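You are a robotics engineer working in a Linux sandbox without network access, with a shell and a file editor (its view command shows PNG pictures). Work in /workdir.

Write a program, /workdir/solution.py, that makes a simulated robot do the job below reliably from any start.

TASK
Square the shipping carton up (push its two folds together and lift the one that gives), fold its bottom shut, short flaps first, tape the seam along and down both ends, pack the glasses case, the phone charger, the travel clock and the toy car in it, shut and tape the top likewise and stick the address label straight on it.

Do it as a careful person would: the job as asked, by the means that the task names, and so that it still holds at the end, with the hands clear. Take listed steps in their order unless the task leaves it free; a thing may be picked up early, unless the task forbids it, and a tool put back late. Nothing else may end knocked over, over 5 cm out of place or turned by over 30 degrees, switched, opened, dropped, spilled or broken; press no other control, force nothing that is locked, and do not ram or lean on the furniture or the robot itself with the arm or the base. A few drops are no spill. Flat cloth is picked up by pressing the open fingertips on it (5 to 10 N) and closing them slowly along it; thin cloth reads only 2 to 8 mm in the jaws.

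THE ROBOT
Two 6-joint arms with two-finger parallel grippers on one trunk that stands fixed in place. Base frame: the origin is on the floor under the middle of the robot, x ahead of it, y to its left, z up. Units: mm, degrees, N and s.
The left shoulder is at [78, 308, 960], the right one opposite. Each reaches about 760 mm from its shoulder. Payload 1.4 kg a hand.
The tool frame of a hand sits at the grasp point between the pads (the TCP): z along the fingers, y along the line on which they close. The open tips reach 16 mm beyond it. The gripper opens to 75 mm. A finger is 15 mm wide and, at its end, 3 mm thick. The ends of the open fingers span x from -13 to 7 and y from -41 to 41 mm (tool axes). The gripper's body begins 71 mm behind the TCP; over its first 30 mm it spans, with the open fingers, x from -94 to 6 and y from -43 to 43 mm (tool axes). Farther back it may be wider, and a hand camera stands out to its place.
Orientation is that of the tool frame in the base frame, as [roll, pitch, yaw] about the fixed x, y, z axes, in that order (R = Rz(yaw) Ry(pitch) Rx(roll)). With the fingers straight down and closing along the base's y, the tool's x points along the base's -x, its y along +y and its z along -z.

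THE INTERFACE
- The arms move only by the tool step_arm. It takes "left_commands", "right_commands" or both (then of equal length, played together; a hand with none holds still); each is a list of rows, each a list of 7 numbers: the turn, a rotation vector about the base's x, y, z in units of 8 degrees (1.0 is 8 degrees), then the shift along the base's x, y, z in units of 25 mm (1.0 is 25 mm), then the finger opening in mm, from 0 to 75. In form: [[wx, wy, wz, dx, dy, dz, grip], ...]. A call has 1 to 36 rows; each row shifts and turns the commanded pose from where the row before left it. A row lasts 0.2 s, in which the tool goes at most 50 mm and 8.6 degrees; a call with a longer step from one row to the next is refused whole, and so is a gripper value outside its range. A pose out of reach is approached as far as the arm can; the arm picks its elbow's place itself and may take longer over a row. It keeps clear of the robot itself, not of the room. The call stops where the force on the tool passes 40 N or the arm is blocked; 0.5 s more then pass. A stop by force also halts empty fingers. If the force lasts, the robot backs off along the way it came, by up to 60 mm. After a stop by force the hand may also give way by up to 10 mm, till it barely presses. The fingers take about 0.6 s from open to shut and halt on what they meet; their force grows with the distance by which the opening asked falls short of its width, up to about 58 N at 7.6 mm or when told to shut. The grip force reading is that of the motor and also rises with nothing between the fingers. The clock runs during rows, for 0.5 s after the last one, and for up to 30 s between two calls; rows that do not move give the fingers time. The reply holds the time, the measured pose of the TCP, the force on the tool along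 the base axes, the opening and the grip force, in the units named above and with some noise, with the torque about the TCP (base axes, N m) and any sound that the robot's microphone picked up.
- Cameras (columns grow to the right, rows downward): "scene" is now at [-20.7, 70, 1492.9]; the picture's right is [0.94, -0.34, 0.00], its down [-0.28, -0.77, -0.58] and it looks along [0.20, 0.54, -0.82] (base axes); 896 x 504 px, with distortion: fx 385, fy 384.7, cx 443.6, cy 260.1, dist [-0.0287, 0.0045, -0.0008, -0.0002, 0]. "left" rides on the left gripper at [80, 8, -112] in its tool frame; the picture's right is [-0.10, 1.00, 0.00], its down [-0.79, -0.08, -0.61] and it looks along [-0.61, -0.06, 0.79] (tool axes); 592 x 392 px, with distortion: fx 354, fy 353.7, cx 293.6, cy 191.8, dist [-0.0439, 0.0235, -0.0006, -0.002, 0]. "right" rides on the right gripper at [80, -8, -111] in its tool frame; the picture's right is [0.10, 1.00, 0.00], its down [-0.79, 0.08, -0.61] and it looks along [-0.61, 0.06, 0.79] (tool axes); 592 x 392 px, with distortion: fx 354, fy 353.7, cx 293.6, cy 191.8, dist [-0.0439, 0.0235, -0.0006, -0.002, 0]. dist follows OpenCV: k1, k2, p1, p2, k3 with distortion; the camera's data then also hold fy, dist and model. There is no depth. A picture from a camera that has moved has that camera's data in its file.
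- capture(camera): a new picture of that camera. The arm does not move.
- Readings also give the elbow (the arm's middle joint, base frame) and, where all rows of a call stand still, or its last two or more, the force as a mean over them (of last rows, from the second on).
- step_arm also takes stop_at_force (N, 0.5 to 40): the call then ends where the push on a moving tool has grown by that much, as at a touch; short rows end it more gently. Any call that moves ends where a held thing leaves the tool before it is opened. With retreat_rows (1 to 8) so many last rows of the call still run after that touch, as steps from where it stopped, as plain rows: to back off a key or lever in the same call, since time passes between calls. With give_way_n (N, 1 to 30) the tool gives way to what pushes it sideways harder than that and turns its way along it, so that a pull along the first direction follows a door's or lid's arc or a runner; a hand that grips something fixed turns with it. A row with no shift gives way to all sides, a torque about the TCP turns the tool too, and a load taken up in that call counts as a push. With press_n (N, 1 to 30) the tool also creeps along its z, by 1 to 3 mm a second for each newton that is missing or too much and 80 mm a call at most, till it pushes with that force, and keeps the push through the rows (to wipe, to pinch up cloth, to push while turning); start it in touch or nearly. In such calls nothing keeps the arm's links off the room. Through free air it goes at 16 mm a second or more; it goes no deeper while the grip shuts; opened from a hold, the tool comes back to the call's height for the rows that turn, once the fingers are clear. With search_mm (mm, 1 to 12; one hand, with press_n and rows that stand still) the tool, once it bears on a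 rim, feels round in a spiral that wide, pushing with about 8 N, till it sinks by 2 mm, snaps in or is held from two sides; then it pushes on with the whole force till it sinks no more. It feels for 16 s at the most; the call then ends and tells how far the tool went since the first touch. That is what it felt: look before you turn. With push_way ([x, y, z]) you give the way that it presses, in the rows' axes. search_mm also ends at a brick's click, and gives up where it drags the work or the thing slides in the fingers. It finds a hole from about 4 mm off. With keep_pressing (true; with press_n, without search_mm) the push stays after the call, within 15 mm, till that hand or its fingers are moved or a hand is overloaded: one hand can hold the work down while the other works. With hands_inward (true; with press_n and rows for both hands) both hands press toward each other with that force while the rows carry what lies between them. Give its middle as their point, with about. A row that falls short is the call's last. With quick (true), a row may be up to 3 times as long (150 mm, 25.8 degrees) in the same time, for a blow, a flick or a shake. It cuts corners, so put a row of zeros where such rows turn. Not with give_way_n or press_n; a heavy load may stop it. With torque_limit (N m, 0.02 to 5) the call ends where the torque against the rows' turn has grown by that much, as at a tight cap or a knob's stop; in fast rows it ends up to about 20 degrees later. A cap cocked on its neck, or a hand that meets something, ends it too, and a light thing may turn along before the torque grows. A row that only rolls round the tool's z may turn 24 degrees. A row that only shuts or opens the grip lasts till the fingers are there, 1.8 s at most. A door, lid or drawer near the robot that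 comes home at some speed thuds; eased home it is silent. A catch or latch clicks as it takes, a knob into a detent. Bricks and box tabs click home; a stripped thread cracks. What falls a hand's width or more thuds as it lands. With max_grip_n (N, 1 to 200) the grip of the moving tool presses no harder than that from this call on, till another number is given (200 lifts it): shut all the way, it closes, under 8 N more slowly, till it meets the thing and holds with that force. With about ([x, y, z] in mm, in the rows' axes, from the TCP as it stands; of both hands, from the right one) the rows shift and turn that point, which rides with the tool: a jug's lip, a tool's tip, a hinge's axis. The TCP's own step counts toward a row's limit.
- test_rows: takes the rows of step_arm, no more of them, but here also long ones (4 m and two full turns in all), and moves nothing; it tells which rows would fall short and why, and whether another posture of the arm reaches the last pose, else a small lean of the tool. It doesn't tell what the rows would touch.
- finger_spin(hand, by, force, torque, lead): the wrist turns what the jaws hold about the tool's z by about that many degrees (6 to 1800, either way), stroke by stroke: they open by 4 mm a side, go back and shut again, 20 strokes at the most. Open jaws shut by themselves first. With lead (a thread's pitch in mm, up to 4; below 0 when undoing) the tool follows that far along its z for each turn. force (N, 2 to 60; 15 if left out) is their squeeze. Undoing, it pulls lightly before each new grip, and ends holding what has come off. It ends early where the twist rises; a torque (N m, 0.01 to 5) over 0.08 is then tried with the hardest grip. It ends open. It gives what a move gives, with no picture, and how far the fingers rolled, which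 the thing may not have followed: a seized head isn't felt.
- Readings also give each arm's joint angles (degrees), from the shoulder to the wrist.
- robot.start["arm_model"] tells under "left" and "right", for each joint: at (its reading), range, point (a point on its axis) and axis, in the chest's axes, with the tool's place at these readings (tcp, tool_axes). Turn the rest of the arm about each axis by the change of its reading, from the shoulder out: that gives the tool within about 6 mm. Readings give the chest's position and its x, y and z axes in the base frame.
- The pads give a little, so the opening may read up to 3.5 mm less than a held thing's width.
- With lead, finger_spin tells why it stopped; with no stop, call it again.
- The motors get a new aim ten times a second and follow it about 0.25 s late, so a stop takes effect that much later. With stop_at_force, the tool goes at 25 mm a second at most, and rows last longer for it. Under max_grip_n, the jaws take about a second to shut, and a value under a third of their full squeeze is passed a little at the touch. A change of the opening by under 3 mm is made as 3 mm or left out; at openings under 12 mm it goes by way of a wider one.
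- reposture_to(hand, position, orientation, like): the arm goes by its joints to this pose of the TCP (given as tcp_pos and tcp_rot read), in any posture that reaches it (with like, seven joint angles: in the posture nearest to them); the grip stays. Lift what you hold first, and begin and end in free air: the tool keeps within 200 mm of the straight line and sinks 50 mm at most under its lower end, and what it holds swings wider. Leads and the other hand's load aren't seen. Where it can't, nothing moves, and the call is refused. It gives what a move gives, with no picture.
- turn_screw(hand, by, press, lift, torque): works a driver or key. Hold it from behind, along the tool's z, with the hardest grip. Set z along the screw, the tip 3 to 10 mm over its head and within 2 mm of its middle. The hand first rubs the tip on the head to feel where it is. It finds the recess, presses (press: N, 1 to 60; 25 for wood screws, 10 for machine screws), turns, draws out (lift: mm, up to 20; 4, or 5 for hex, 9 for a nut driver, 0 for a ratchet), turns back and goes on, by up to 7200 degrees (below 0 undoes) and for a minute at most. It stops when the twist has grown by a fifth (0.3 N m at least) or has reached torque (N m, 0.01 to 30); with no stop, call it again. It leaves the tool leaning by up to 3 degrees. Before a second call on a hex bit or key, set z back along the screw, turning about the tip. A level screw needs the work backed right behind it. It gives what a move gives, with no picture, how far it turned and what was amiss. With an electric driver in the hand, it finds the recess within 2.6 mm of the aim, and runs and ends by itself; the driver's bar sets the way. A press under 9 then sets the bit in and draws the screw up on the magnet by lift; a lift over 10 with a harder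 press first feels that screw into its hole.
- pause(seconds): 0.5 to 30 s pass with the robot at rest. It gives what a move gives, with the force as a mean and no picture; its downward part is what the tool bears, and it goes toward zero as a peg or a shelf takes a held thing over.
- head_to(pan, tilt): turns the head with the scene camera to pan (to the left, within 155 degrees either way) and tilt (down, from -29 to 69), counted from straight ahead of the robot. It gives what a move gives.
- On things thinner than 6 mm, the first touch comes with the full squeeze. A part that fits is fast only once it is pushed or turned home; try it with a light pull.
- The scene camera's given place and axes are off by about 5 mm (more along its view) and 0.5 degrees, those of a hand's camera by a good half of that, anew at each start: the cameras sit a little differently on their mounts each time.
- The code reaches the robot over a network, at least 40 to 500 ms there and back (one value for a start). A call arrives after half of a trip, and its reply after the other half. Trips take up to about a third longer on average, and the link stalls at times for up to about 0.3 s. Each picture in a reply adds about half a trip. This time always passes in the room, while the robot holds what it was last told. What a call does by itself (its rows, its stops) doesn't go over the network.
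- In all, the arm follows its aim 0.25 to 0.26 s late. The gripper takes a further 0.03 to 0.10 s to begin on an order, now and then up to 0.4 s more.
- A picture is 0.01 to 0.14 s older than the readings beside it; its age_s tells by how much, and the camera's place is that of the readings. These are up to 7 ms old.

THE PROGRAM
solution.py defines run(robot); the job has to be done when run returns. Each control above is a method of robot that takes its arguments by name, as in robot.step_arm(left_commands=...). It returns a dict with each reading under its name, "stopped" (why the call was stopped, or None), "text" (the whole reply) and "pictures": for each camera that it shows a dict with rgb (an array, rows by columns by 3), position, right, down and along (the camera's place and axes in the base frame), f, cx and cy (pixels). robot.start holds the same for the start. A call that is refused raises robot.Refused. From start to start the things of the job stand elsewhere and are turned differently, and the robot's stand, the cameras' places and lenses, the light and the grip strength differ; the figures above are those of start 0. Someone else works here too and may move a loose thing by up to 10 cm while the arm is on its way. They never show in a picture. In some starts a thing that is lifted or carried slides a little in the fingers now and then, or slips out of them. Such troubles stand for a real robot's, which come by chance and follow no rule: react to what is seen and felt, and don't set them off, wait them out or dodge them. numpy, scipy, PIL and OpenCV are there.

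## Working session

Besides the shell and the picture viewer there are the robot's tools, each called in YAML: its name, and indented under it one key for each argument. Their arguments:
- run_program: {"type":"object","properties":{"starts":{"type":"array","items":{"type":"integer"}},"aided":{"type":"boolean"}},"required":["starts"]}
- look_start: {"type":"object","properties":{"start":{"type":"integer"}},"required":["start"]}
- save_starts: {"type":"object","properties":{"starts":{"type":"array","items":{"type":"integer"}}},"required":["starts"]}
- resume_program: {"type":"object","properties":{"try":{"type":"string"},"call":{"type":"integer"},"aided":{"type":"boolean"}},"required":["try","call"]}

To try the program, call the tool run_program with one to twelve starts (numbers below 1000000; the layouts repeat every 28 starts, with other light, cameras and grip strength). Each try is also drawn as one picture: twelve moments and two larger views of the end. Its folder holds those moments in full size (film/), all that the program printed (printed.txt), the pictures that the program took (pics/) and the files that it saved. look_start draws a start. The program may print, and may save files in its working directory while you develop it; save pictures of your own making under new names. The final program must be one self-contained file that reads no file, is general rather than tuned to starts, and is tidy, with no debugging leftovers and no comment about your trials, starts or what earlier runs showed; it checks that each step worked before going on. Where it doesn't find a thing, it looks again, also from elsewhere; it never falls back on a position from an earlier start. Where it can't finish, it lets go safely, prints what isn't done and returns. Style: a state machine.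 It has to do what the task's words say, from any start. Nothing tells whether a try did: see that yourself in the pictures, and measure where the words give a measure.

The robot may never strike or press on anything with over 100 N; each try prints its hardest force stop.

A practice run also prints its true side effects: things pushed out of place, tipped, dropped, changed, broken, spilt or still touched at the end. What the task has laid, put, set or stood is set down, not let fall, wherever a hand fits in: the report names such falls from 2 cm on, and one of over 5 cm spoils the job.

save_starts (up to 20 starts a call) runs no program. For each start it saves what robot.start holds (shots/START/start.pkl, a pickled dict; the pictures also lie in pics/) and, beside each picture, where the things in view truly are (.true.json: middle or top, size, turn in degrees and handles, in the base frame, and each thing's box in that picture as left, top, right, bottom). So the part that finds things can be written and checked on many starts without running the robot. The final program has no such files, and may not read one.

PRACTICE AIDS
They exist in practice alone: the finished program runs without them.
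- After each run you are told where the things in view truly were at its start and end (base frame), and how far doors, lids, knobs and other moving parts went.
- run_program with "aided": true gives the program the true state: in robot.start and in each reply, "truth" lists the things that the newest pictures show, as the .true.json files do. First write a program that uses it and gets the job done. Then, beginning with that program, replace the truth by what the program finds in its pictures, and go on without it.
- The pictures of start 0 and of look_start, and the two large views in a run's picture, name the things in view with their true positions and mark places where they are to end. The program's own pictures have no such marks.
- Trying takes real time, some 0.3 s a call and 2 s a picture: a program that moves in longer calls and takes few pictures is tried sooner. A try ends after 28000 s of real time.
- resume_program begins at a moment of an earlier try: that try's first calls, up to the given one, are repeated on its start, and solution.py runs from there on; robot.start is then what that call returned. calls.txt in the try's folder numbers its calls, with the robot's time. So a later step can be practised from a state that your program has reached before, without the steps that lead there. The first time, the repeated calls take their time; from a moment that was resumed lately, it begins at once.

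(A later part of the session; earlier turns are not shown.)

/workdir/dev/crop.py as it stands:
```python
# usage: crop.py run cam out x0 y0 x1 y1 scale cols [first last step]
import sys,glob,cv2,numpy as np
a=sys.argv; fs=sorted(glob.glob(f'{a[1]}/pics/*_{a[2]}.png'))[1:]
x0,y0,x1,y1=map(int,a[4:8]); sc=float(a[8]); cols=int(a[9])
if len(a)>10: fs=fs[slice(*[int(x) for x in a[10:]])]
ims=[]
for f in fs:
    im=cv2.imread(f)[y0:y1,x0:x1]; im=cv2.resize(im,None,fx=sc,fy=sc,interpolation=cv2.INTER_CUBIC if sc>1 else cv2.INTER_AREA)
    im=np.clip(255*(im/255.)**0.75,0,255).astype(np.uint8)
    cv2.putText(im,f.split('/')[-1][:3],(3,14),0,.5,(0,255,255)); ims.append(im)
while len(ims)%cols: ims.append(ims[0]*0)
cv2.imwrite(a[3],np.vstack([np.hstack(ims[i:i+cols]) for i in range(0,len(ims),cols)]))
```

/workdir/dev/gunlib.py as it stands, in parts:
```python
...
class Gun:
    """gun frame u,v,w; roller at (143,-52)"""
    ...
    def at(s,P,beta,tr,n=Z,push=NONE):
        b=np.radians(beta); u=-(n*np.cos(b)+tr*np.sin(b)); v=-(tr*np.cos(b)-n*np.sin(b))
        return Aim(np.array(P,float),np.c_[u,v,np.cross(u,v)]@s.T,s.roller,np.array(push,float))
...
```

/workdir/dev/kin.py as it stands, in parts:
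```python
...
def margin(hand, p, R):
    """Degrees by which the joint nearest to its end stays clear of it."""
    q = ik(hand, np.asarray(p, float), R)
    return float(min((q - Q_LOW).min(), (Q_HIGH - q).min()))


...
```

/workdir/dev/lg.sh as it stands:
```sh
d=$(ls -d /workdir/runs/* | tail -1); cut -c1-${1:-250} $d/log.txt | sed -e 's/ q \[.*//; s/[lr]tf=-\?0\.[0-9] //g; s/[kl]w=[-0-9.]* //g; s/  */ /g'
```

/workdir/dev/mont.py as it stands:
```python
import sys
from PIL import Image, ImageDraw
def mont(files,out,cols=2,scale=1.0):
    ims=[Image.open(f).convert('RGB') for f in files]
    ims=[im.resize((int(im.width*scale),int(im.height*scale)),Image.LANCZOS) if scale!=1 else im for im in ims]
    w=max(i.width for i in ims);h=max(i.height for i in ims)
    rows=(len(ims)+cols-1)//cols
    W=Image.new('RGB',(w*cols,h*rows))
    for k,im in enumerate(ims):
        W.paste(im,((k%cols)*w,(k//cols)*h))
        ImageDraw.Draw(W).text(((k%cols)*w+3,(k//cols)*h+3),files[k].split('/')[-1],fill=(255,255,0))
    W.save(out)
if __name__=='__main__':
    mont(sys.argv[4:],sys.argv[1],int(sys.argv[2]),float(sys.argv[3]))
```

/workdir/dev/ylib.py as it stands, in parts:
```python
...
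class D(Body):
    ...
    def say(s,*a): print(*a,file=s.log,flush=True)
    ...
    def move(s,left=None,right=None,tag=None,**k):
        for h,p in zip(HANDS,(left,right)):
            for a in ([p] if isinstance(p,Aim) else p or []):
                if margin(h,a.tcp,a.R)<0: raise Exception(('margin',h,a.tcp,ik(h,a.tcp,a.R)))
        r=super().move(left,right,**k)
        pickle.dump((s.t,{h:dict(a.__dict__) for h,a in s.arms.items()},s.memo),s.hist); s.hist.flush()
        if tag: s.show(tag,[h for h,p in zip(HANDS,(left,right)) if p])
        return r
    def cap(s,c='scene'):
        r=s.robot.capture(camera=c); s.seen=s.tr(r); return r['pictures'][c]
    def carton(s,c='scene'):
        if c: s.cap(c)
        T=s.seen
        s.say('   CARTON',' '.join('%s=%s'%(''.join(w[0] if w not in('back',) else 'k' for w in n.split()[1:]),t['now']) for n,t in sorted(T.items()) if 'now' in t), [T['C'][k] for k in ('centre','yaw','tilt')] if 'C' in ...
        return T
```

```bash
cd /workdir && sh dev/lg.sh; d=$(ls -d runs/* | tail -1); python dev/mont.py /tmp/a.png 2 0.9 $(ls $d/pics/*right.png | tail -3) $(ls $d/pics/*scene.png | tail -1)
```

```text
hold 458.0 r [493.2 -29. 921.8] e [ 4. 0.9 -0.2] [ 0.1 0.2 -0.5] F [ 0.7 0.4 20.5] w 39.8
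 CARTON kbf=88.5 fbf=90.3 ftf=1.5 lbf=90.0 rbf=90.0 rw=90.8 [[395.0, 9.0, 866.0], -71.0, 90]
above 468.0 l [471. 27. 968.1] e [ 8. -8. 24.1] [-2.4 -2. 0.3] F [ 1.1 -0.5 -1.8] w 21.8
 right {'name': 'red tape gun', 'centre': [440.0, 95.0, 1078.0], 'yaw': -68.0, 'tilt': 89, 'foot_top_z': [925.0, 1230.0]}
 >> 474.6 heard: rip
press 474.6 l [457.7 39.4 925.6] e [-5.3 4.4 -5.4] [ 1.1 0.6 -0.3] F [-0.3 0.4 6.1] w 21.8
 right {'name': 'red tape gun', 'centre': [438.0, 98.0, 1066.0], 'yaw': -67.0, 'tilt': 90, 'foot_top_z': [913.0, 1218.0]}
 CARTON kbf=90.4 fbf=90.4 ftf=1.5 lbf=91.4 rbf=91.7 rw=90.8 [[395.0, 9.0, 866.0], -71.0, 90]
 >> 477.9 heard: rip
roll 477.9 l [442.1 81.5 923.1] e [-5.9 9.4 -7.9] [1.6 0.7 0.5] F [ 0.8 -1.4 6.5] w 21.8
 right {'name': 'red tape gun', 'centre': [423.0, 136.0, 1066.0], 'yaw': -67.0, 'tilt': 90, 'foot_top_z': [913.0, 1218.0]}
 CARTON kbf=90.4 fbf=90.5 ftf=1.5 lbf=91.5 rbf=92.0 rw=90.8 [[395.0, 9.0, 866.0], -71.0, 90]
 >> 481.4 heard: rip, rip
roll 481.4 l [424.6 129.2 920.8] e [ -4.7 10.8 -10.2] [2. 1.2 0.9] F [ 1. -1.9 6.6] w 21.8
 right {'name': 'red tape gun', 'centre': [405.0, 183.0, 1066.0], 'yaw': -66.0, 'tilt': 90, 'foot_top_z': [913.0, 1218.0]}
 CARTON kbf=90.4 fbf=90.5 ftf=1.5 lbf=91.6 rbf=92.1 rw=90.8 [[395.0, 9.0, 866.0], -71.0, 90]
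```

View /tmp/a.png

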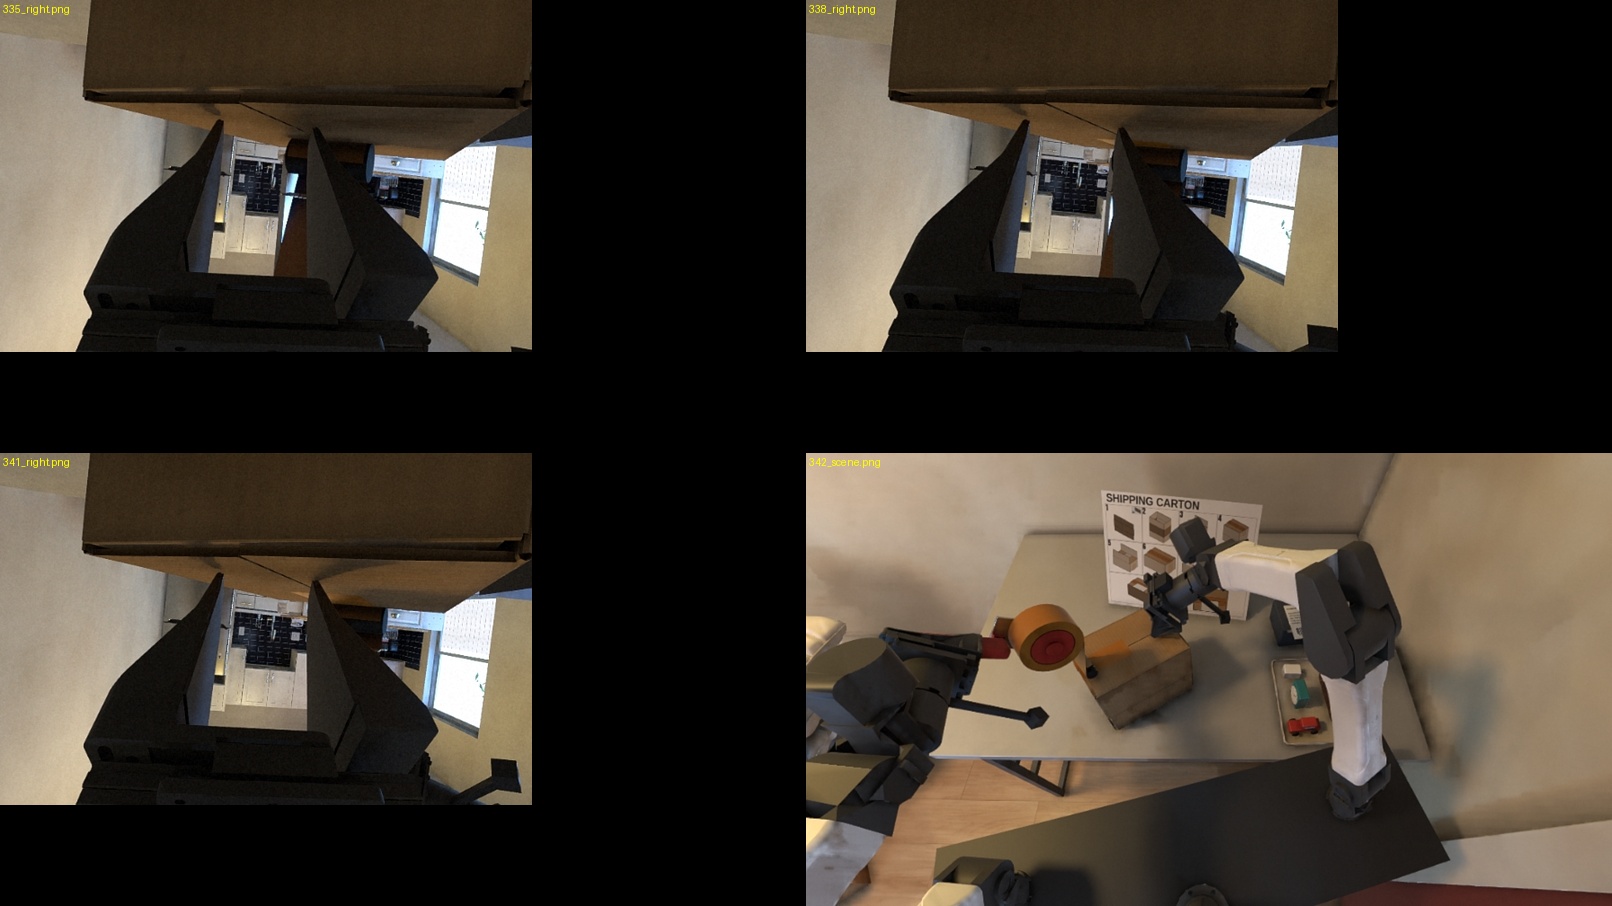

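```bash
cd /workdir && cp solution.py dev/e42.py && tail -1 runs/042_start27/calls.txt
cat > solution.py <<'E'
import sys; sys.path.insert(0,'/workdir/dev')
from gunlib import *
g=Gun(20,-1); C=vec(467,35,919); tr=rot(Z,109.5)@X
P=lambda s,dz,be=45,f=NONE:g.at(C+tr*s+Z*dz,be,tr,push=f)
def run(robot):
    b=D(robot,'042_start27')
    def st(A,tag,pic=None,**k):
        b.move(left=A,step=4,turn=3,tag=tag,**k); T=b.carton(pic); b.say('     gun',*[T.get('red tape gun',{}).get(k) for k in('centre','foot_top_z')])
    for a in (0,30,60,90):
        n=Z*np.cos(np.radians(a))+tr*np.sin(np.radians(a))
        st(g.at(C+tr*105+n*12,45,tr,push=-n*7),'corner %d'%a)
    st(P(122,-20,f=-tr*7),'down'); st(P(122,-42,f=-tr*7),'down','scene')
    st(P(124,-42,35,f=-tr*7),'tilt 35'); st(P(128,-42,25,f=-tr*7),'tilt 25','scene')
    st(P(150,-42,35),'off'); st(P(190,-30,45),'away','scene')
if __name__=='__main__':
    for A in (P(122,-42),P(124,-42,35),P(128,-42,25),P(190,-30)): print(margin('left',A.tcp,A.R))
E
python solution.py
```

```text
288 481.9 s capture
25.70159637892732
35.75309574118069
45.70465128767265
27.265258802634435
```

resume_program:
  try: "042_start27"
  call: 288
  aided: true

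```text
start 27: the program ran to its end; ended at 506 s after 13 calls; force stops 0; side effects: lp carton front bottom is still touched; lp gun is still touched; picture: runs/043_start27/film.png
truly, at the start (base frame, mm): shipping carton middle [448.0, 25.0, 742.0], turned -88.0 degrees; glasses case middle [306.0, -433.0, 762.0], turned 170.0 degrees; shipping carton inside top [404.0, 24.0, 818.0], turned -88.0 degrees; phone charger middle [401.0, -361.0, 758.0], turned 164.0 degrees; travel clock middle [328.0, -342.0, 772.0], turned 173.0 degrees; toy car middle [252.0, -325.0, 763.0], turned 171.0 degrees; address label middle [514.0, -417.0, 815.0], turned -96.0 degrees; lost property tray middle [316.0, -388.0, 747.0], turned 168.0 degrees; shipping carton left bottom flap middle [362.0, 58.0, 748.0], turned to 0.0 degrees (shut 90.0, open 0.0); shipping carton front bottom flap middle [359.0, 22.0, 742.0], turned to 0.0 degrees (shut 90.0, open 0.0); shipping carton back bottom flap middle [364.0, -127.0, 751.0], turned to 0.0 degrees (shut 90.0, open 0.0); shipping carton right bottom flap middle [369.0, -162.0, 744.0], turned to -0.0 degrees (shut 90.0, open 0.0); shipping carton left wall middle [447.0, 60.0, 748.0], turned to 2.0 degrees (shut 90.0, open 0.0); shipping carton right wall middle [453.0, -160.0, 744.0], turned to 2.0 degrees (shut 90.0, open 0.0); label feeder middle [540.0, -420.0, 777.0], turned -96.0 degrees; shipping carton back wall middle [452.0, -125.0, 751.0], turned to 178.0 degrees (shut 90.0, open 0.0)
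truly, at the end (base frame, mm): shipping carton middle [395.0, 9.0, 866.0], turned -71.0 degrees; glasses case middle [306.0, -433.0, 762.0], turned 170.0 degrees; shipping carton inside top [468.0, 35.0, 911.0], turned -71.0 degrees; phone charger middle [401.0, -361.0, 758.0], turned 164.0 degrees; travel clock middle [328.0, -342.0, 772.0], turned 173.0 degrees; toy car middle [252.0, -325.0, 763.0], turned 171.0 degrees; address label middle [514.0, -417.0, 815.0], turned -96.0 degrees; shipping carton right bottom flap middle [491.0, -34.0, 912.0], turned to 92.2 degrees (shut 90.0, open 0.0); shipping carton right wall middle [505.0, -70.0, 866.0], turned to 90.8 degrees (shut 90.0, open 0.0); shipping carton front bottom flap middle [431.0, 22.0, 917.0], turned to 90.5 degrees (shut 90.0, open 0.0); shipping carton back bottom flap middle [503.0, 50.0, 917.0], turned to 90.4 degrees (shut 90.0, open 0.0); red tape gun middle [380.0, 272.0, 1024.0], turned -71.0 degrees; shipping carton back wall middle [539.0, 62.0, 866.0], turned to 89.2 degrees (shut 90.0, open 0.0); shipping carton left bottom flap middle [443.0, 105.0, 912.0], turned to 91.6 degrees (shut 90.0, open 0.0); shipping carton front top flap middle [396.0, 9.0, 778.0], turned to 1.5 degrees (shut 90.0, open 0.0); shipping carton left wall middle [430.0, 141.0, 866.0], turned to 90.8 degrees (shut 90.0, open 0.0)
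truly, parts that move: shipping carton left bottom flap turns from 90 (shut) to 0 (open) degrees: 0 at the start, 0 to 91.6 on the way, 91.6 at the end; shipping carton front bottom flap turns from 90 (shut) to 0 (open) degrees: 0 at the start, 0 to 90.5 on the way, 90.5 at the end; shipping carton back bottom flap turns from 90 (shut) to 0 (open) degrees: 0 at the start, 0 to 90.4 on the way, 90.4 at the end; shipping carton right bottom flap turns from 90 (shut) to 0 (open) degrees: -0 at the start, -0 to 92.2 on the way, 92.2 at the end; shipping carton left wall turns from 90 (shut) to 0 (open) degrees: 2 at the start, 2 to 90.8 on the way, 90.8 at the end; shipping carton right wall turns from 90 (shut) to 0 (open) degrees: 2 at the start, 2 to 90.8 on the way, 90.8 at the end; shipping carton back wall turns from 90 (shut) to 0 (open) degrees: 178 at the start, 89.2 to 178 on the way, 89.2 at the end; shipping carton right top flap turns from 90 (shut) to 0 (open) degrees: -0 at the start, -0 to -0 on the way, -0 at the end
```

```bash
cd /workdir && sh dev/lg.sh; d=$(ls -d runs/* | tail -1); python dev/crop.py $d scene /tmp/a.png 150 80 450 300 2 3 -3:
```

```text
corner 0 483.9 l [430.2 130.6 926.8] e [-1.7 -3.4 -4.2] [-0. 0.2 -0.5] F [ 0.5 -1.4 2.9] w 21.8
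 CARTON kbf=90.4 fbf=90.5 ftf=1.5 lbf=91.6 rbf=92.2 rw=90.8 [[395.0, 9.0, 866.0], -71.0, 90]
 gun [411.0, 190.0, 1064.0] [913.0, 1215.0]
corner 30 485.0 l [420.4 118.8 929.4] e [ -9.5 -20.8 -0. ] [-1.1 0.4 -3.3] F [ 1.8 -0.5 0.6] w 21.8
 CARTON kbf=90.4 fbf=90.5 ftf=1.5 lbf=91.6 rbf=92.2 rw=90.8 [[395.0, 9.0, 866.0], -71.0, 90]
 gun [405.0, 183.0, 1063.0] [913.0, 1213.0]
corner 60 486.2 l [409. 99.7 933.4] e [-19.5 -44.1 8.4] [-3.7 0.3 -6.6] F [ 0.5 -0.9 -2.9] w 21.8
 CARTON kbf=90.4 fbf=90.5 ftf=1.5 lbf=91.6 rbf=92.2 rw=90.8 [[395.0, 9.0, 866.0], -71.0, 90]
 gun [397.0, 171.0, 1062.0] [915.0, 1210.0]
 >> 487.3 heard: snap
corner 90 487.3 l [421.8 80. 970.5] e [ -6.1 -65.3 51.5] [-8.2 -5. -8. ] F [ 1.4 -0.8 -2.3] w 21.8
 CARTON kbf=90.4 fbf=90.5 ftf=1.5 lbf=91.6 rbf=92.2 rw=90.8 [[395.0, 9.0, 866.0], -71.0, 90]
 gun [400.0, 163.0, 1091.0] [953.0, 1229.0]
down 489.3 l [420.6 84.3 951.7] e [ -5.7 -65.7 52.7] [-8.4 -5.2 -8.2] F [ 1.3 -0.7 -3.6] w 21.8
 CARTON kbf=90.4 fbf=90.5 ftf=1.5 lbf=91.6 rbf=92.2 rw=90.8 [[395.0, 9.0, 866.0], -71.0, 90]
 gun [399.0, 168.0, 1072.0] [934.0, 1210.0]
down 491.3 l [420.8 84.9 930.9] e [ -5.5 -65.1 53.9] [-8.4 -5.2 -8. ] F [-0.1 -0.3 -3.6] w 21.8
 CARTON kbf=90.4 fbf=90.5 ftf=1.5 lbf=91.6 rbf=92.2 rw=90.8 [[395.0, 9.0, 866.0], -71.0, 90]
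 gun [399.0, 169.0, 1051.0] [914.0, 1189.0]
tilt 35 494.2 l [439.5 69.7 938.9] e [ 13.8 -82.1 61.9] [-11.7 -7. -7.4] F [-2.2 1. -7.3] w 21.8
 CARTON kbf=90.4 fbf=90.5 ftf=1.5 lbf=91.6 rbf=92.2 rw=90.8 [[395.0, 9.0, 866.0], -71.0, 90]
 gun [416.0, 140.0, 1067.0] [919.0, 1215.0]
tilt 25 496.8 l [451.3 57.8 940.2] e [ 27. -97.9 63.2] [-14.3 -7.9 -6.7] F [-2.7 2. -7.4] w 21.8
 CARTON kbf=90.4 fbf=90.5 ftf=1.5 lbf=91.6 rbf=92.2 rw=90.8 [[395.0, 9.0, 866.0], -71.0, 90]
 gun [431.0, 110.0, 1076.0] [918.0, 1233.0]
off 500.9 l [446.2 162.1 924.8] e [ 29.2 -14.3 47.8] [-3. -7.3 -0.1] F [ 0.1 0.5 -0.4] w 21.8
 CARTON kbf=90.4 fbf=90.5 ftf=1.5 lbf=91.6 rbf=92.2 rw=90.8 [[395.0, 9.0, 866.0], -71.0, 90]
 gun [416.0, 206.0, 1062.0] [905.0, 1220.0]
away 505.4 l [399.8 214.9 888.1] e [-3.8 0.8 -0.9] [ 1. -0. -0.6] F [ 0.2 -1. -3.8] w 21.8
 CARTON kbf=90.4 fbf=90.5 ftf=1.5 lbf=91.6 rbf=92.2 rw=90.8 [[395.0, 9.0, 866.0], -71.0, 90]
 gun [380.0, 272.0, 1024.0] [873.0, 1175.0]Traceback (most recent call last):
  File "/workdir/dev/crop.py", line 5, in <module>
    if len(a)>10: fs=fs[slice(*[int(x) for x in a[10:]])]
                                ~~~^^^
ValueError: invalid literal for int() with base 10: '-3:'
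```

View /tmp/a.png

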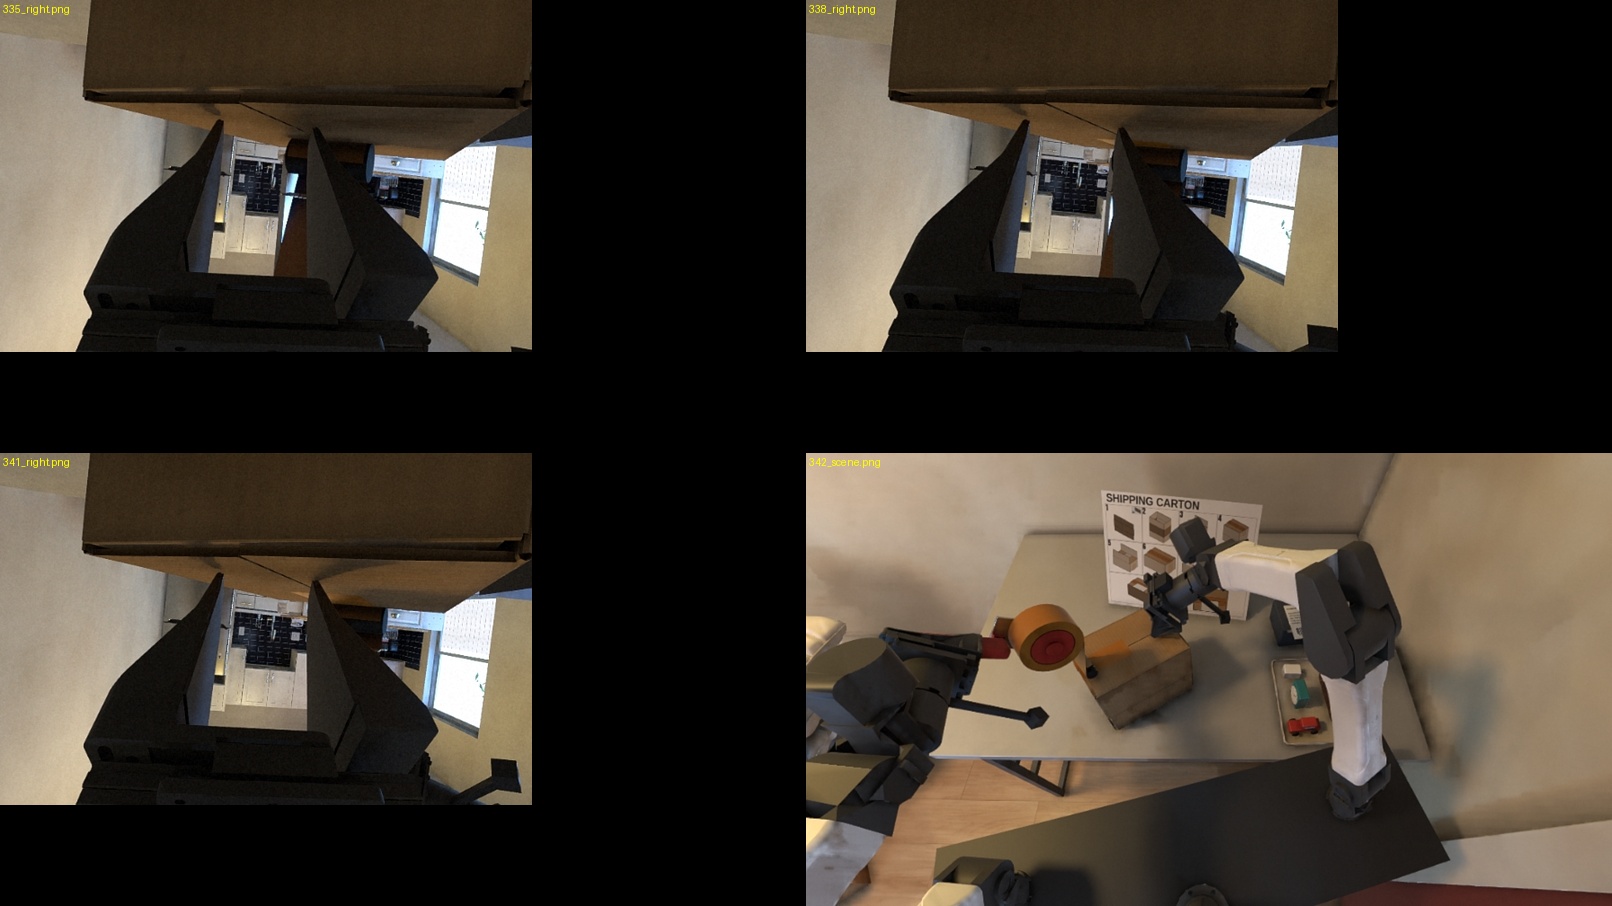

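```bash
cd /workdir && d=$(ls -d runs/* | tail -1); python dev/crop.py $d scene /tmp/a.png 170 90 430 290 2 3 -3 99
```

```text
(no output)
```

View /tmp/a.png

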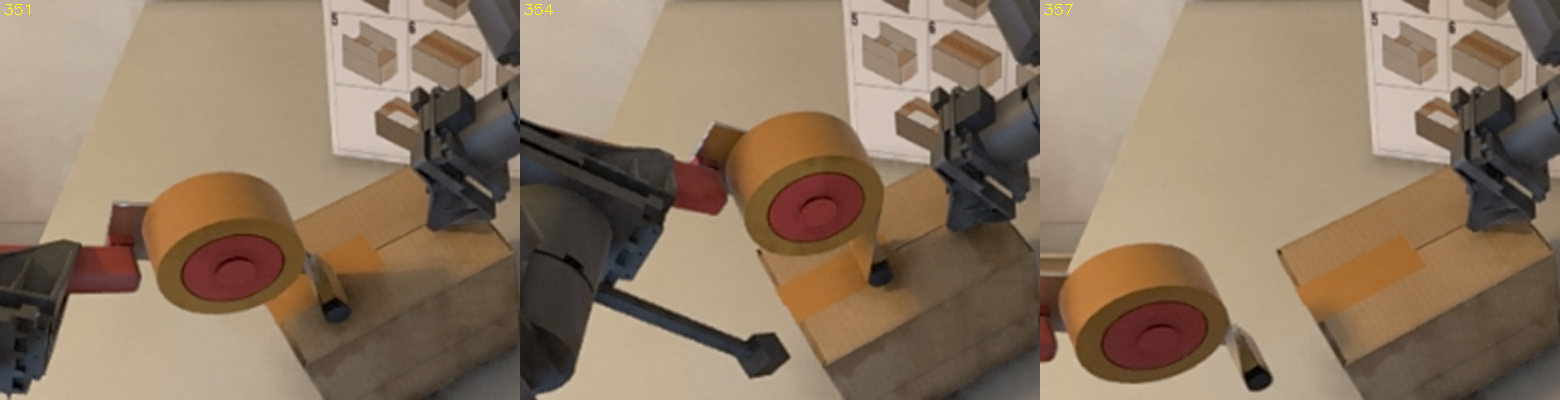

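```bash
cd /workdir && cat > solution.py <<'E'
import sys; sys.path.insert(0,'/workdir/dev')
from gunlib import *
g=Gun(20,-1); C=vec(467,35,919); tr=rot(Z,109.5)@X
P=lambda s,dz,be=45,f=NONE:g.at(C+tr*s+Z*dz,be,tr,push=f)
def run(robot):
    b=D(robot,'042_start27')
    def st(A,tag,pic=None,**k):
        b.move(left=A,step=4,turn=3,tag=tag,**k); T=b.carton(pic) if pic else b.seen; b.say('     gun',*[T.get('red tape gun',{}).get(k) for k in('centre','foot_top_z')])
    st(P(108,12,f=-Z*6+tr*1),'edge'); st(P(120,12,f=-Z*4+tr*1),'edge'); st(P(128,0,f=-Z*2+tr*.5),'over'); st(P(128,-15,f=-Z*1),'over','scene')
    st(P(124,-20,f=-tr*3-Z*2),'wall'); st(P(124,-40,f=-tr*5-Z*2),'down','scene')
    st(P(140,-40),'off','scene'); st(P(165,-40),'away','scene'); st(P(165,0),'up','scene')
    b.move(right=b.right.aim.by(Z*60,push=NONE),step=8); b.carton(); robot.pause(seconds=10); b.carton()
E
```

```text
(no output)
```

resume_program:
  try: "042_start27"
  call: 288
  aided: true

```text
start 27: the program ran to its end; ended at 514 s after 18 calls; force stops 0; side effects: lp gun is still touched; picture: runs/044_start27/film.png
truly, at the start (base frame, mm): shipping carton middle [448.0, 25.0, 742.0], turned -88.0 degrees; glasses case middle [306.0, -433.0, 762.0], turned 170.0 degrees; shipping carton inside top [404.0, 24.0, 818.0], turned -88.0 degrees; phone charger middle [401.0, -361.0, 758.0], turned 164.0 degrees; travel clock middle [328.0, -342.0, 772.0], turned 173.0 degrees; toy car middle [252.0, -325.0, 763.0], turned 171.0 degrees; address label middle [514.0, -417.0, 815.0], turned -96.0 degrees; lost property tray middle [316.0, -388.0, 747.0], turned 168.0 degrees; shipping carton left bottom flap middle [362.0, 58.0, 748.0], turned to 0.0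 degrees (shut 90.0, open 0.0); shipping carton front bottom flap middle [359.0, 22.0, 742.0], turned to 0.0 degrees (shut 90.0, open 0.0); shipping carton back bottom flap middle [364.0, -127.0, 751.0], turned to 0.0 degrees (shut 90.0, open 0.0); shipping carton right bottom flap middle [369.0, -162.0, 744.0], turned to -0.0 degrees (shut 90.0, open 0.0); shipping carton left wall middle [447.0, 60.0, 748.0], turned to 2.0 degrees (shut 90.0, open 0.0); shipping carton right wall middle [453.0, -160.0, 744.0], turned to 2.0 degrees (shut 90.0, open 0.0); label feeder middle [540.0, -420.0, 777.0], turned -96.0 degrees; shipping carton back wall middle [452.0, -125.0, 751.0], turned to 178.0 degrees (shut 90.0, open 0.0)
truly, at the end (base frame, mm): shipping carton middle [395.0, 9.0, 866.0], turned -71.0 degrees; glasses case middle [306.0, -433.0, 762.0], turned 170.0 degrees; shipping carton inside top [468.0, 34.0, 911.0], turned -71.0 degrees; phone charger middle [401.0, -361.0, 758.0], turned 164.0 degrees; travel clock middle [328.0, -342.0, 772.0], turned 173.0 degrees; toy car middle [252.0, -325.0, 763.0], turned 171.0 degrees; address label middle [514.0, -417.0, 815.0], turned -96.0 degrees; shipping carton right bottom flap middle [491.0, -34.0, 913.0], turned to 90.4 degrees (shut 90.0, open 0.0); red tape gun middle [392.0, 250.0, 1048.0], turned -72.0 degrees; shipping carton front bottom flap middle [431.0, 21.0, 917.0], turned to 90.3 degrees (shut 90.0, open 0.0); shipping carton right wall middle [505.0, -70.0, 866.0], turned to 90.8 degrees (shut 90.0, open 0.0); shipping carton back bottom flap middle [504.0, 49.0, 917.0], turned to 90.3 degrees (shut 90.0, open 0.0); shipping carton back wall middle [540.0, 62.0, 866.0], turned to 89.2 degrees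 (shut 90.0, open 0.0); shipping carton left bottom flap middle [444.0, 105.0, 913.0], turned to 90.4 degrees (shut 90.0, open 0.0); shipping carton front top flap middle [396.0, 9.0, 778.0], turned to 1.5 degrees (shut 90.0, open 0.0); shipping carton left wall middle [431.0, 141.0, 866.0], turned to 90.8 degrees (shut 90.0, open 0.0)
truly, parts that move: shipping carton left bottom flap turns from 90 (shut) to 0 (open) degrees: 0 at the start, 0 to 91.6 on the way, 90.4 at the end; shipping carton front bottom flap turns from 90 (shut) to 0 (open) degrees: 0 at the start, 0 to 90.5 on the way, 90.3 at the end; shipping carton back bottom flap turns from 90 (shut) to 0 (open) degrees: 0 at the start, 0 to 90.4 on the way, 90.3 at the end; shipping carton right bottom flap turns from 90 (shut) to 0 (open) degrees: -0 at the start, -0 to 92.2 on the way, 90.4 at the end; shipping carton left wall turns from 90 (shut) to 0 (open) degrees: 2 at the start, 2 to 90.8 on the way, 90.8 at the end; shipping carton right wall turns from 90 (shut) to 0 (open) degrees: 2 at the start, 2 to 90.8 on the way, 90.8 at the end; shipping carton back wall turns from 90 (shut) to 0 (open) degrees: 178 at the start, 89.2 to 178 on the way, 89.2 at the end; shipping carton front top flap turns from 90 (shut) to 0 (open) degrees: 1.5 at the start, 1.4 to 1.5 on the way, 1.5 at the end
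```

```bash
cd /workdir && sh dev/lg.sh; d=$(ls -d runs/* | tail -1); python dev/crop.py $d scene /tmp/a.png 170 110 430 310 2 3 -7 -1
```

```text
edge 484.1 l [428.8 136.2 927. ] e [-2.2 -0.6 -4. ] [ 0.3 0.3 -0.4] F [-0.2 -1.7 1.9] w 21.8
 gun [410.0, 194.0, 1064.0] [913.0, 1215.0]
edge 485.6 l [392.2 173.2 879.6] e [-34.8 25.1 -51.4] [5.3 7.8 0.7] F [ 0.2 -0.7 -3.6] w 21.8
 gun [390.0, 220.0, 1020.0] [859.0, 1181.0]
over 487.3 l [402.9 169.9 887.9] e [-21.3 14.3 -31.1] [ 3.8 4.4 -0.3] F [ 1. 0.2 -2.7] w 21.8
 gun [393.0, 221.0, 1026.0] [868.0, 1184.0]
over 488.8 l [411.5 162.6 889.5] e [-12.8 7. -14.5] [ 2.2 2.1 -0.5] F [ 0.9 -0.3 -3.1] w 21.8
 CARTON kbf=90.4 fbf=90.5 ftf=1.5 lbf=91.6 rbf=92.2 rw=90.8 [[395.0, 9.0, 866.0], -71.0, 90]
 gun [396.0, 217.0, 1026.0] [871.0, 1181.0]
wall 490.3 l [409.8 150.3 881.1] e [-15.8 -1.6 -17.9] [ 0.8 3.1 -1.3] F [-1.3 2.7 -3.7] w 21.8
 gun [398.0, 211.0, 1016.0] [861.0, 1171.0]
down 492.1 l [406.6 147.2 861. ] e [-19. -4.7 -18. ] [ 0.5 3.6 -1.3] F [-2.1 3.4 -2.4] w 21.8
 CARTON kbf=90.4 fbf=90.5 ftf=1.4 lbf=91.6 rbf=92.2 rw=90.8 [[395.0, 9.0, 866.0], -71.0, 90]
 gun [396.0, 210.0, 994.0] [839.0, 1149.0]
off 494.2 l [414.3 167.5 874.6] e [-6. 0.5 -4.4] [ 0.7 0.6 -0.4] F [ 0.9 -0.3 -3.6] w 21.8
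 CARTON kbf=90.4 fbf=90.5 ftf=1.4 lbf=91.6 rbf=92.2 rw=90.8 [[395.0, 9.0, 866.0], -71.0, 90]
 gun [395.0, 226.0, 1008.0] [856.0, 1161.0]
away 496.8 l [411.8 191. 879.2] e [-0.1 0.5 0.2] [ 0.7 -0.5 -0.3] F [ 1. -0.5 -3.6] w 21.8
 CARTON kbf=90.4 fbf=90.5 ftf=1.4 lbf=91.6 rbf=92.2 rw=90.8 [[395.0, 9.0, 866.0], -71.0, 90]
 gun [390.0, 249.0, 1013.0] [862.0, 1165.0]
up 499.9 l [410.5 191.3 914. ] e [-1.4 0.8 -5. ] [ 0.5 0.3 -0.5] F [-1.1 0.1 -5.6] w 21.8
 CARTON kbf=90.4 fbf=90.5 ftf=1.4 lbf=91.6 rbf=92.2 rw=90.8 [[395.0, 9.0, 866.0], -71.0, 90]
 gun [391.0, 250.0, 1048.0] [896.0, 1200.0]
 CARTON kbf=90.3 fbf=90.3 ftf=1.5 lbf=90.4 rbf=90.4 rw=90.8 [[395.0, 9.0, 866.0], -71.0, 90]
 CARTON kbf=90.3 fbf=90.3 ftf=1.5 lbf=90.4 rbf=90.4 rw=90.8 [[395.0, 9.0, 866.0], -71.0, 90]
```

View /tmp/a.png

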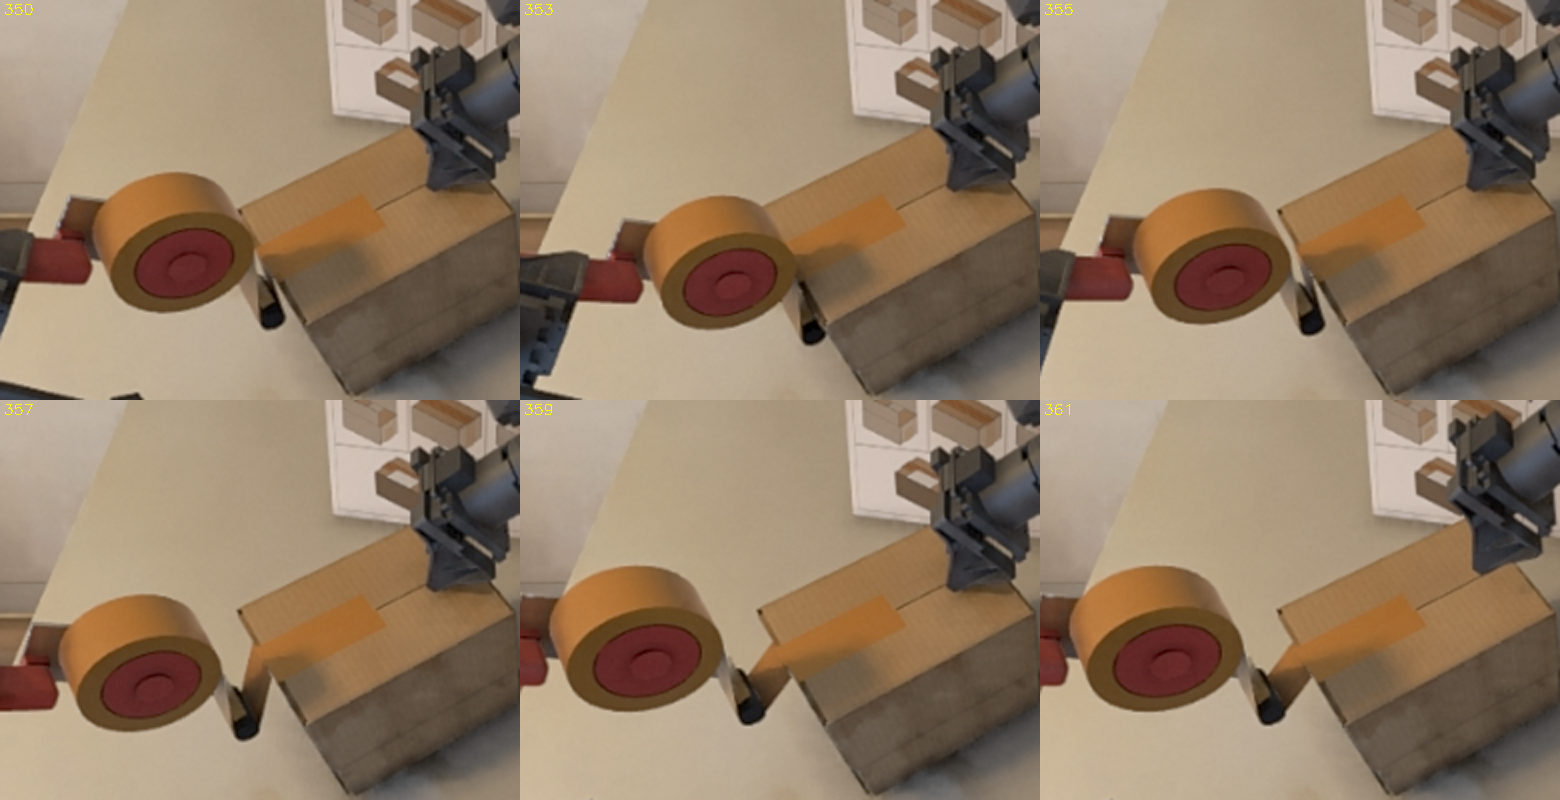

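```bash
cd /workdir && tail -6 runs/044_start27/calls.txt; cat > solution.py <<'E'
import sys; sys.path.insert(0,'/workdir/dev')
from gunlib import *
g=Gun(20,-1); C=vec(467,35,919); tr=rot(Z,109.5)@X
P=lambda s,dz,be=45,f=NONE:g.at(C+tr*s+Z*dz,be,tr,push=f)
def run(robot):
    b=D(robot,'044_start27')
    def st(A,tag,pic=None,**k):
        b.move(left=A,step=4,turn=3,tag=tag,**k); pic and b.cap(pic); T=b.seen; b.say('     gun',*[T.get('red tape gun',{}).get(k) for k in('centre','foot_top_z')])
    st(P(135,-25,57),'near'); st(P(124,-25,57,f=-tr*2),'wall2'); st(P(124,-25,57,f=-tr*4),'wall4');st(P(124,-25,57,f=-tr*7),'wall7','scene')
    st(P(124,-45,57,f=-tr*7-Z*2),'down','scene')
    st(P(140,-40,57),'off'); st(P(165,-40,57),'away','scene')
    for be in (45,35,25,15): st(P(165,-40,be),'tilt %d'%be,'scene' if be in(35,15) else None)
if __name__=='__main__':
    for A in (P(122,-45,57),P(165,-40,57),P(165,-40,15)): print(margin('left',A.tcp,A.R))
E
python solution.py
```

```text
301 499.9 s step_arm
302 500.1 s capture
303 502.6 s step_arm
304 502.9 s capture
305 513.7 s pause
306 514.0 s capture
12.951486878510138
14.26361884106663
47.813436806117295
```

resume_program:
  try: "044_start27"
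  call: 302
  aided: true

```text
start 27: the program ran to its end; ended at 527 s after 16 calls; force stops 0; side effects: lp carton front bottom is still touched; lp gun is still touched; picture: runs/045_start27/film.png
truly, at the start (base frame, mm): shipping carton middle [448.0, 25.0, 742.0], turned -88.0 degrees; glasses case middle [306.0, -433.0, 762.0], turned 170.0 degrees; shipping carton inside top [404.0, 24.0, 818.0], turned -88.0 degrees; phone charger middle [401.0, -361.0, 758.0], turned 164.0 degrees; travel clock middle [328.0, -342.0, 772.0], turned 173.0 degrees; toy car middle [252.0, -325.0, 763.0], turned 171.0 degrees; address label middle [514.0, -417.0, 815.0], turned -96.0 degrees; lost property tray middle [316.0, -388.0, 747.0], turned 168.0 degrees; shipping carton left bottom flap middle [362.0, 58.0, 748.0], turned to 0.0 degrees (shut 90.0, open 0.0); shipping carton front bottom flap middle [359.0, 22.0, 742.0], turned to 0.0 degrees (shut 90.0, open 0.0); shipping carton back bottom flap middle [364.0, -127.0, 751.0], turned to 0.0 degrees (shut 90.0, open 0.0); shipping carton right bottom flap middle [369.0, -162.0, 744.0], turned to -0.0 degrees (shut 90.0, open 0.0); shipping carton left wall middle [447.0, 60.0, 748.0], turned to 2.0 degrees (shut 90.0, open 0.0); shipping carton right wall middle [453.0, -160.0, 744.0], turned to 2.0 degrees (shut 90.0, open 0.0); label feeder middle [540.0, -420.0, 777.0], turned -96.0 degrees; shipping carton back wall middle [452.0, -125.0, 751.0], turned to 178.0 degrees (shut 90.0, open 0.0)
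truly, at the end (base frame, mm): shipping carton middle [396.0, 9.0, 866.0], turned -71.0 degrees; glasses case middle [306.0, -433.0, 762.0], turned 170.0 degrees; shipping carton inside top [468.0, 34.0, 911.0], turned -71.0 degrees; phone charger middle [401.0, -361.0, 758.0], turned 164.0 degrees; travel clock middle [328.0, -342.0, 772.0], turned 173.0 degrees; toy car middle [252.0, -325.0, 763.0], turned 171.0 degrees; address label middle [514.0, -417.0, 815.0], turned -96.0 degrees; shipping carton right bottom flap middle [491.0, -35.0, 912.0], turned to 92.2 degrees (shut 90.0, open 0.0); shipping carton right wall middle [505.0, -70.0, 866.0], turned to 90.8 degrees (shut 90.0, open 0.0); shipping carton front bottom flap middle [432.0, 21.0, 917.0], turned to 90.5 degrees (shut 90.0, open 0.0); shipping carton back bottom flap middle [504.0, 49.0, 917.0], turned to 90.3 degrees (shut 90.0, open 0.0); red tape gun middle [415.0, 180.0, 1020.0], turned -72.0 degrees; shipping carton back wall middle [540.0, 62.0, 866.0], turned to 89.2 degrees (shut 90.0, open 0.0); shipping carton left bottom flap middle [444.0, 105.0, 912.0], turned to 91.6 degrees (shut 90.0, open 0.0); shipping carton front top flap middle [396.0, 9.0, 778.0], turned to 1.4 degrees (shut 90.0, open 0.0); shipping carton left wall middle [431.0, 141.0, 866.0], turned to 90.8 degrees (shut 90.0, open 0.0)
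truly, parts that move: shipping carton left bottom flap turns from 90 (shut) to 0 (open) degrees: 0 at the start, 0 to 91.6 on the way, 91.6 at the end; shipping carton front bottom flap turns from 90 (shut) to 0 (open) degrees: 0 at the start, 0 to 90.5 on the way, 90.5 at the end; shipping carton back bottom flap turns from 90 (shut) to 0 (open) degrees: 0 at the start, 0 to 90.4 on the way, 90.3 at the end; shipping carton right bottom flap turns from 90 (shut) to 0 (open) degrees: -0 at the start, -0 to 92.2 on the way, 92.2 at the end; shipping carton left wall turns from 90 (shut) to 0 (open) degrees: 2 at the start, 2 to 90.8 on the way, 90.8 at the end; shipping carton right wall turns from 90 (shut) to 0 (open) degrees: 2 at the start, 2 to 90.8 on the way, 90.8 at the end; shipping carton back wall turns from 90 (shut) to 0 (open) degrees: 178 at the start, 89.2 to 178 on the way, 89.2 at the end; shipping carton front top flap turns from 90 (shut) to 0 (open) degrees: 1.5 at the start, 1.4 to 1.5 on the way, 1.4 at the end
```

```bash
cd /workdir && sh dev/lg.sh; d=$(ls -d runs/* | tail -1); python dev/crop.py $d scene /tmp/a.png 170 110 430 310 2 3 -5 99
```

```text
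near 503.8 l [416. 162.5 887.7] e [-5.9 0.3 -6.3] [ 0.9 0.8 -0.3] F [ 0.7 -0.4 -1.9] w 21.8
 gun [389.0, 247.0, 1008.0] [872.0, 1143.0]
wall2 505.4 l [421. 154. 887.6] e [-4.6 2.1 -6.4] [0.4 1. 0.2] F [-2.5 3.6 -2.2] w 21.8
 gun [394.0, 242.0, 1006.0] [871.0, 1141.0]
 >> 506.3 heard: rip
wall4 506.3 l [421. 153.2 887.8] e [-4.6 1.3 -6.2] [0.3 1. 0.1] F [-2.5 6. -4.3] w 21.8
 gun [394.0, 242.0, 1006.0] [871.0, 1141.0]
wall7 507.5 l [421. 151.1 888.8] e [-4.6 -0.8 -5.2] [ 0.1 0.9 -0.1] F [-3.1 7.7 -3.7] w 21.8
 gun [394.0, 242.0, 1006.0] [870.0, 1141.0]
 >> 509.8 heard: rip
down 509.8 l [410.1 147.9 855.9] e [-15.5 -4. -18.1] [ 0. 3.3 -0.7] F [-2. 8. -4.1] w 21.8
 gun [390.0, 238.0, 974.0] [837.0, 1112.0]
off 511.9 l [414.2 165.4 874.6] e [-6.1 -1.5 -4.4] [ 0.4 0.5 -0.1] F [ 1.3 -0.6 -4.8] w 21.8
 gun [386.0, 251.0, 993.0] [858.0, 1127.0]
away 514.1 l [404.7 187.7 869.7] e [-7.2 -2.8 -9.3] [ 0.2 1.2 -0.3] F [ 0. -1.9 -5. ] w 21.8
 gun [379.0, 273.0, 990.0] [855.0, 1124.0]
tilt 45 517.6 l [411.2 191.4 875. ] e [-0.7 0.9 -4. ] [ 0.5 0.2 -0.2] F [-1.3 -0.1 -6. ] w 21.8
 gun [391.0, 251.0, 1009.0] [857.0, 1161.0]
tilt 35 520.4 l [412.1 191.5 875.5] e [ 0.1 1. -3.5] [ 0.5 -0. 0. ] F [-0.8 1.3 -5.5] w 21.8
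 gun [399.0, 228.0, 1017.0] [856.0, 1179.0]
tilt 25 523.6 l [411.7 192. 875.9] e [-0.2 1.5 -3.1] [ 0.4 0. -0.1] F [-1.4 1. -5.9] w 21.8
 gun [407.0, 204.0, 1022.0] [856.0, 1188.0]
tilt 15 526.4 l [409.6 194.5 873.9] e [-2.3 4. -5.1] [ 1. 0.5 -0. ] F [-1.1 1.3 -4.8] w 21.8
 gun [415.0, 180.0, 1020.0] [856.0, 1184.0]
```

View /tmp/a.png

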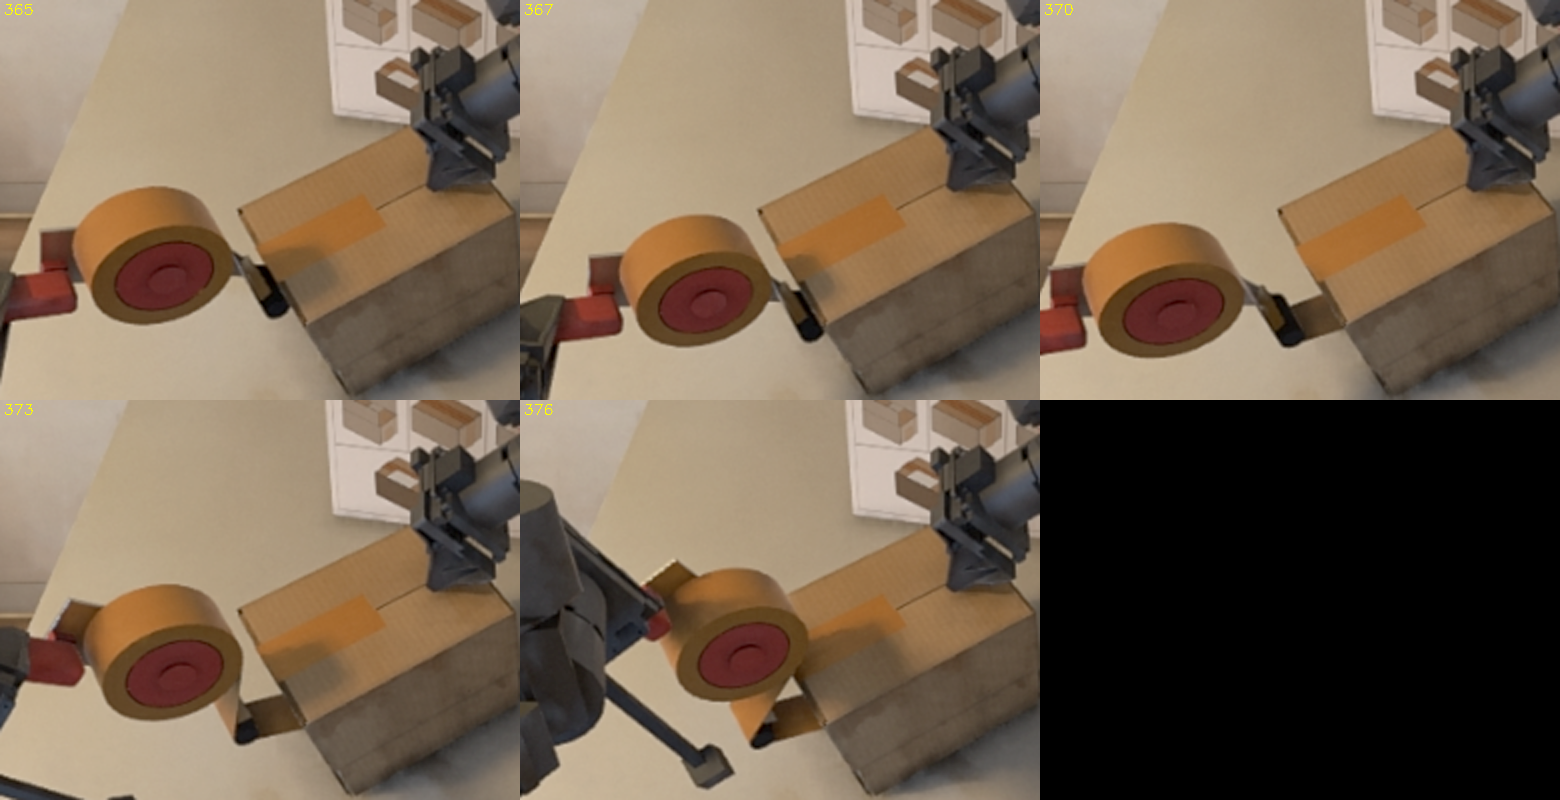

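```bash
cd /workdir && tail -12 runs/045_start27/calls.txt | head -7; cat > solution.py <<'E'
import sys; sys.path.insert(0,'/workdir/dev')
from gunlib import *
g=Gun(20,-1); C=vec(467,35,919); tr=rot(Z,109.5)@X
P=lambda s,dz,be=45,f=NONE:g.at(C+tr*s+Z*dz,be,tr,push=f)
def run(robot):
    b=D(robot,'045_start27')
    def st(A,tag,pic=None,**k):
        b.move(left=A,step=6,turn=3,tag=tag,**k); pic and b.cap(pic)
    for s in (175,185,195,210,230): st(P(s,-55,45),'pull %d'%s)
    b.cap()
    for a in ((160,-55,45),(150,-80,45),(140,-100,50),(135,-110,55)): st(P(*a),'low %d %d %d'%a)
    b.cap()
    for a in ((150,-55,50),(135,-35,50),(135,-20,50),(135,-5,50),(135,15,50)): st(P(*a),'up %d %d %d'%a)
    b.cap()
if __name__=='__main__':
    for A in (P(230,-55),P(140,-100,50),P(135,-110,55)): print(margin('left',A.tcp,A.R))
E
python solution.py
```

```text
307 507.8 s capture
308 509.8 s step_arm
309 510.0 s capture
310 511.9 s step_arm
311 514.1 s step_arm
312 514.3 s capture
313 517.6 s step_arm
22.491289345690888
8.20108683192882
2.1417725418508837
```

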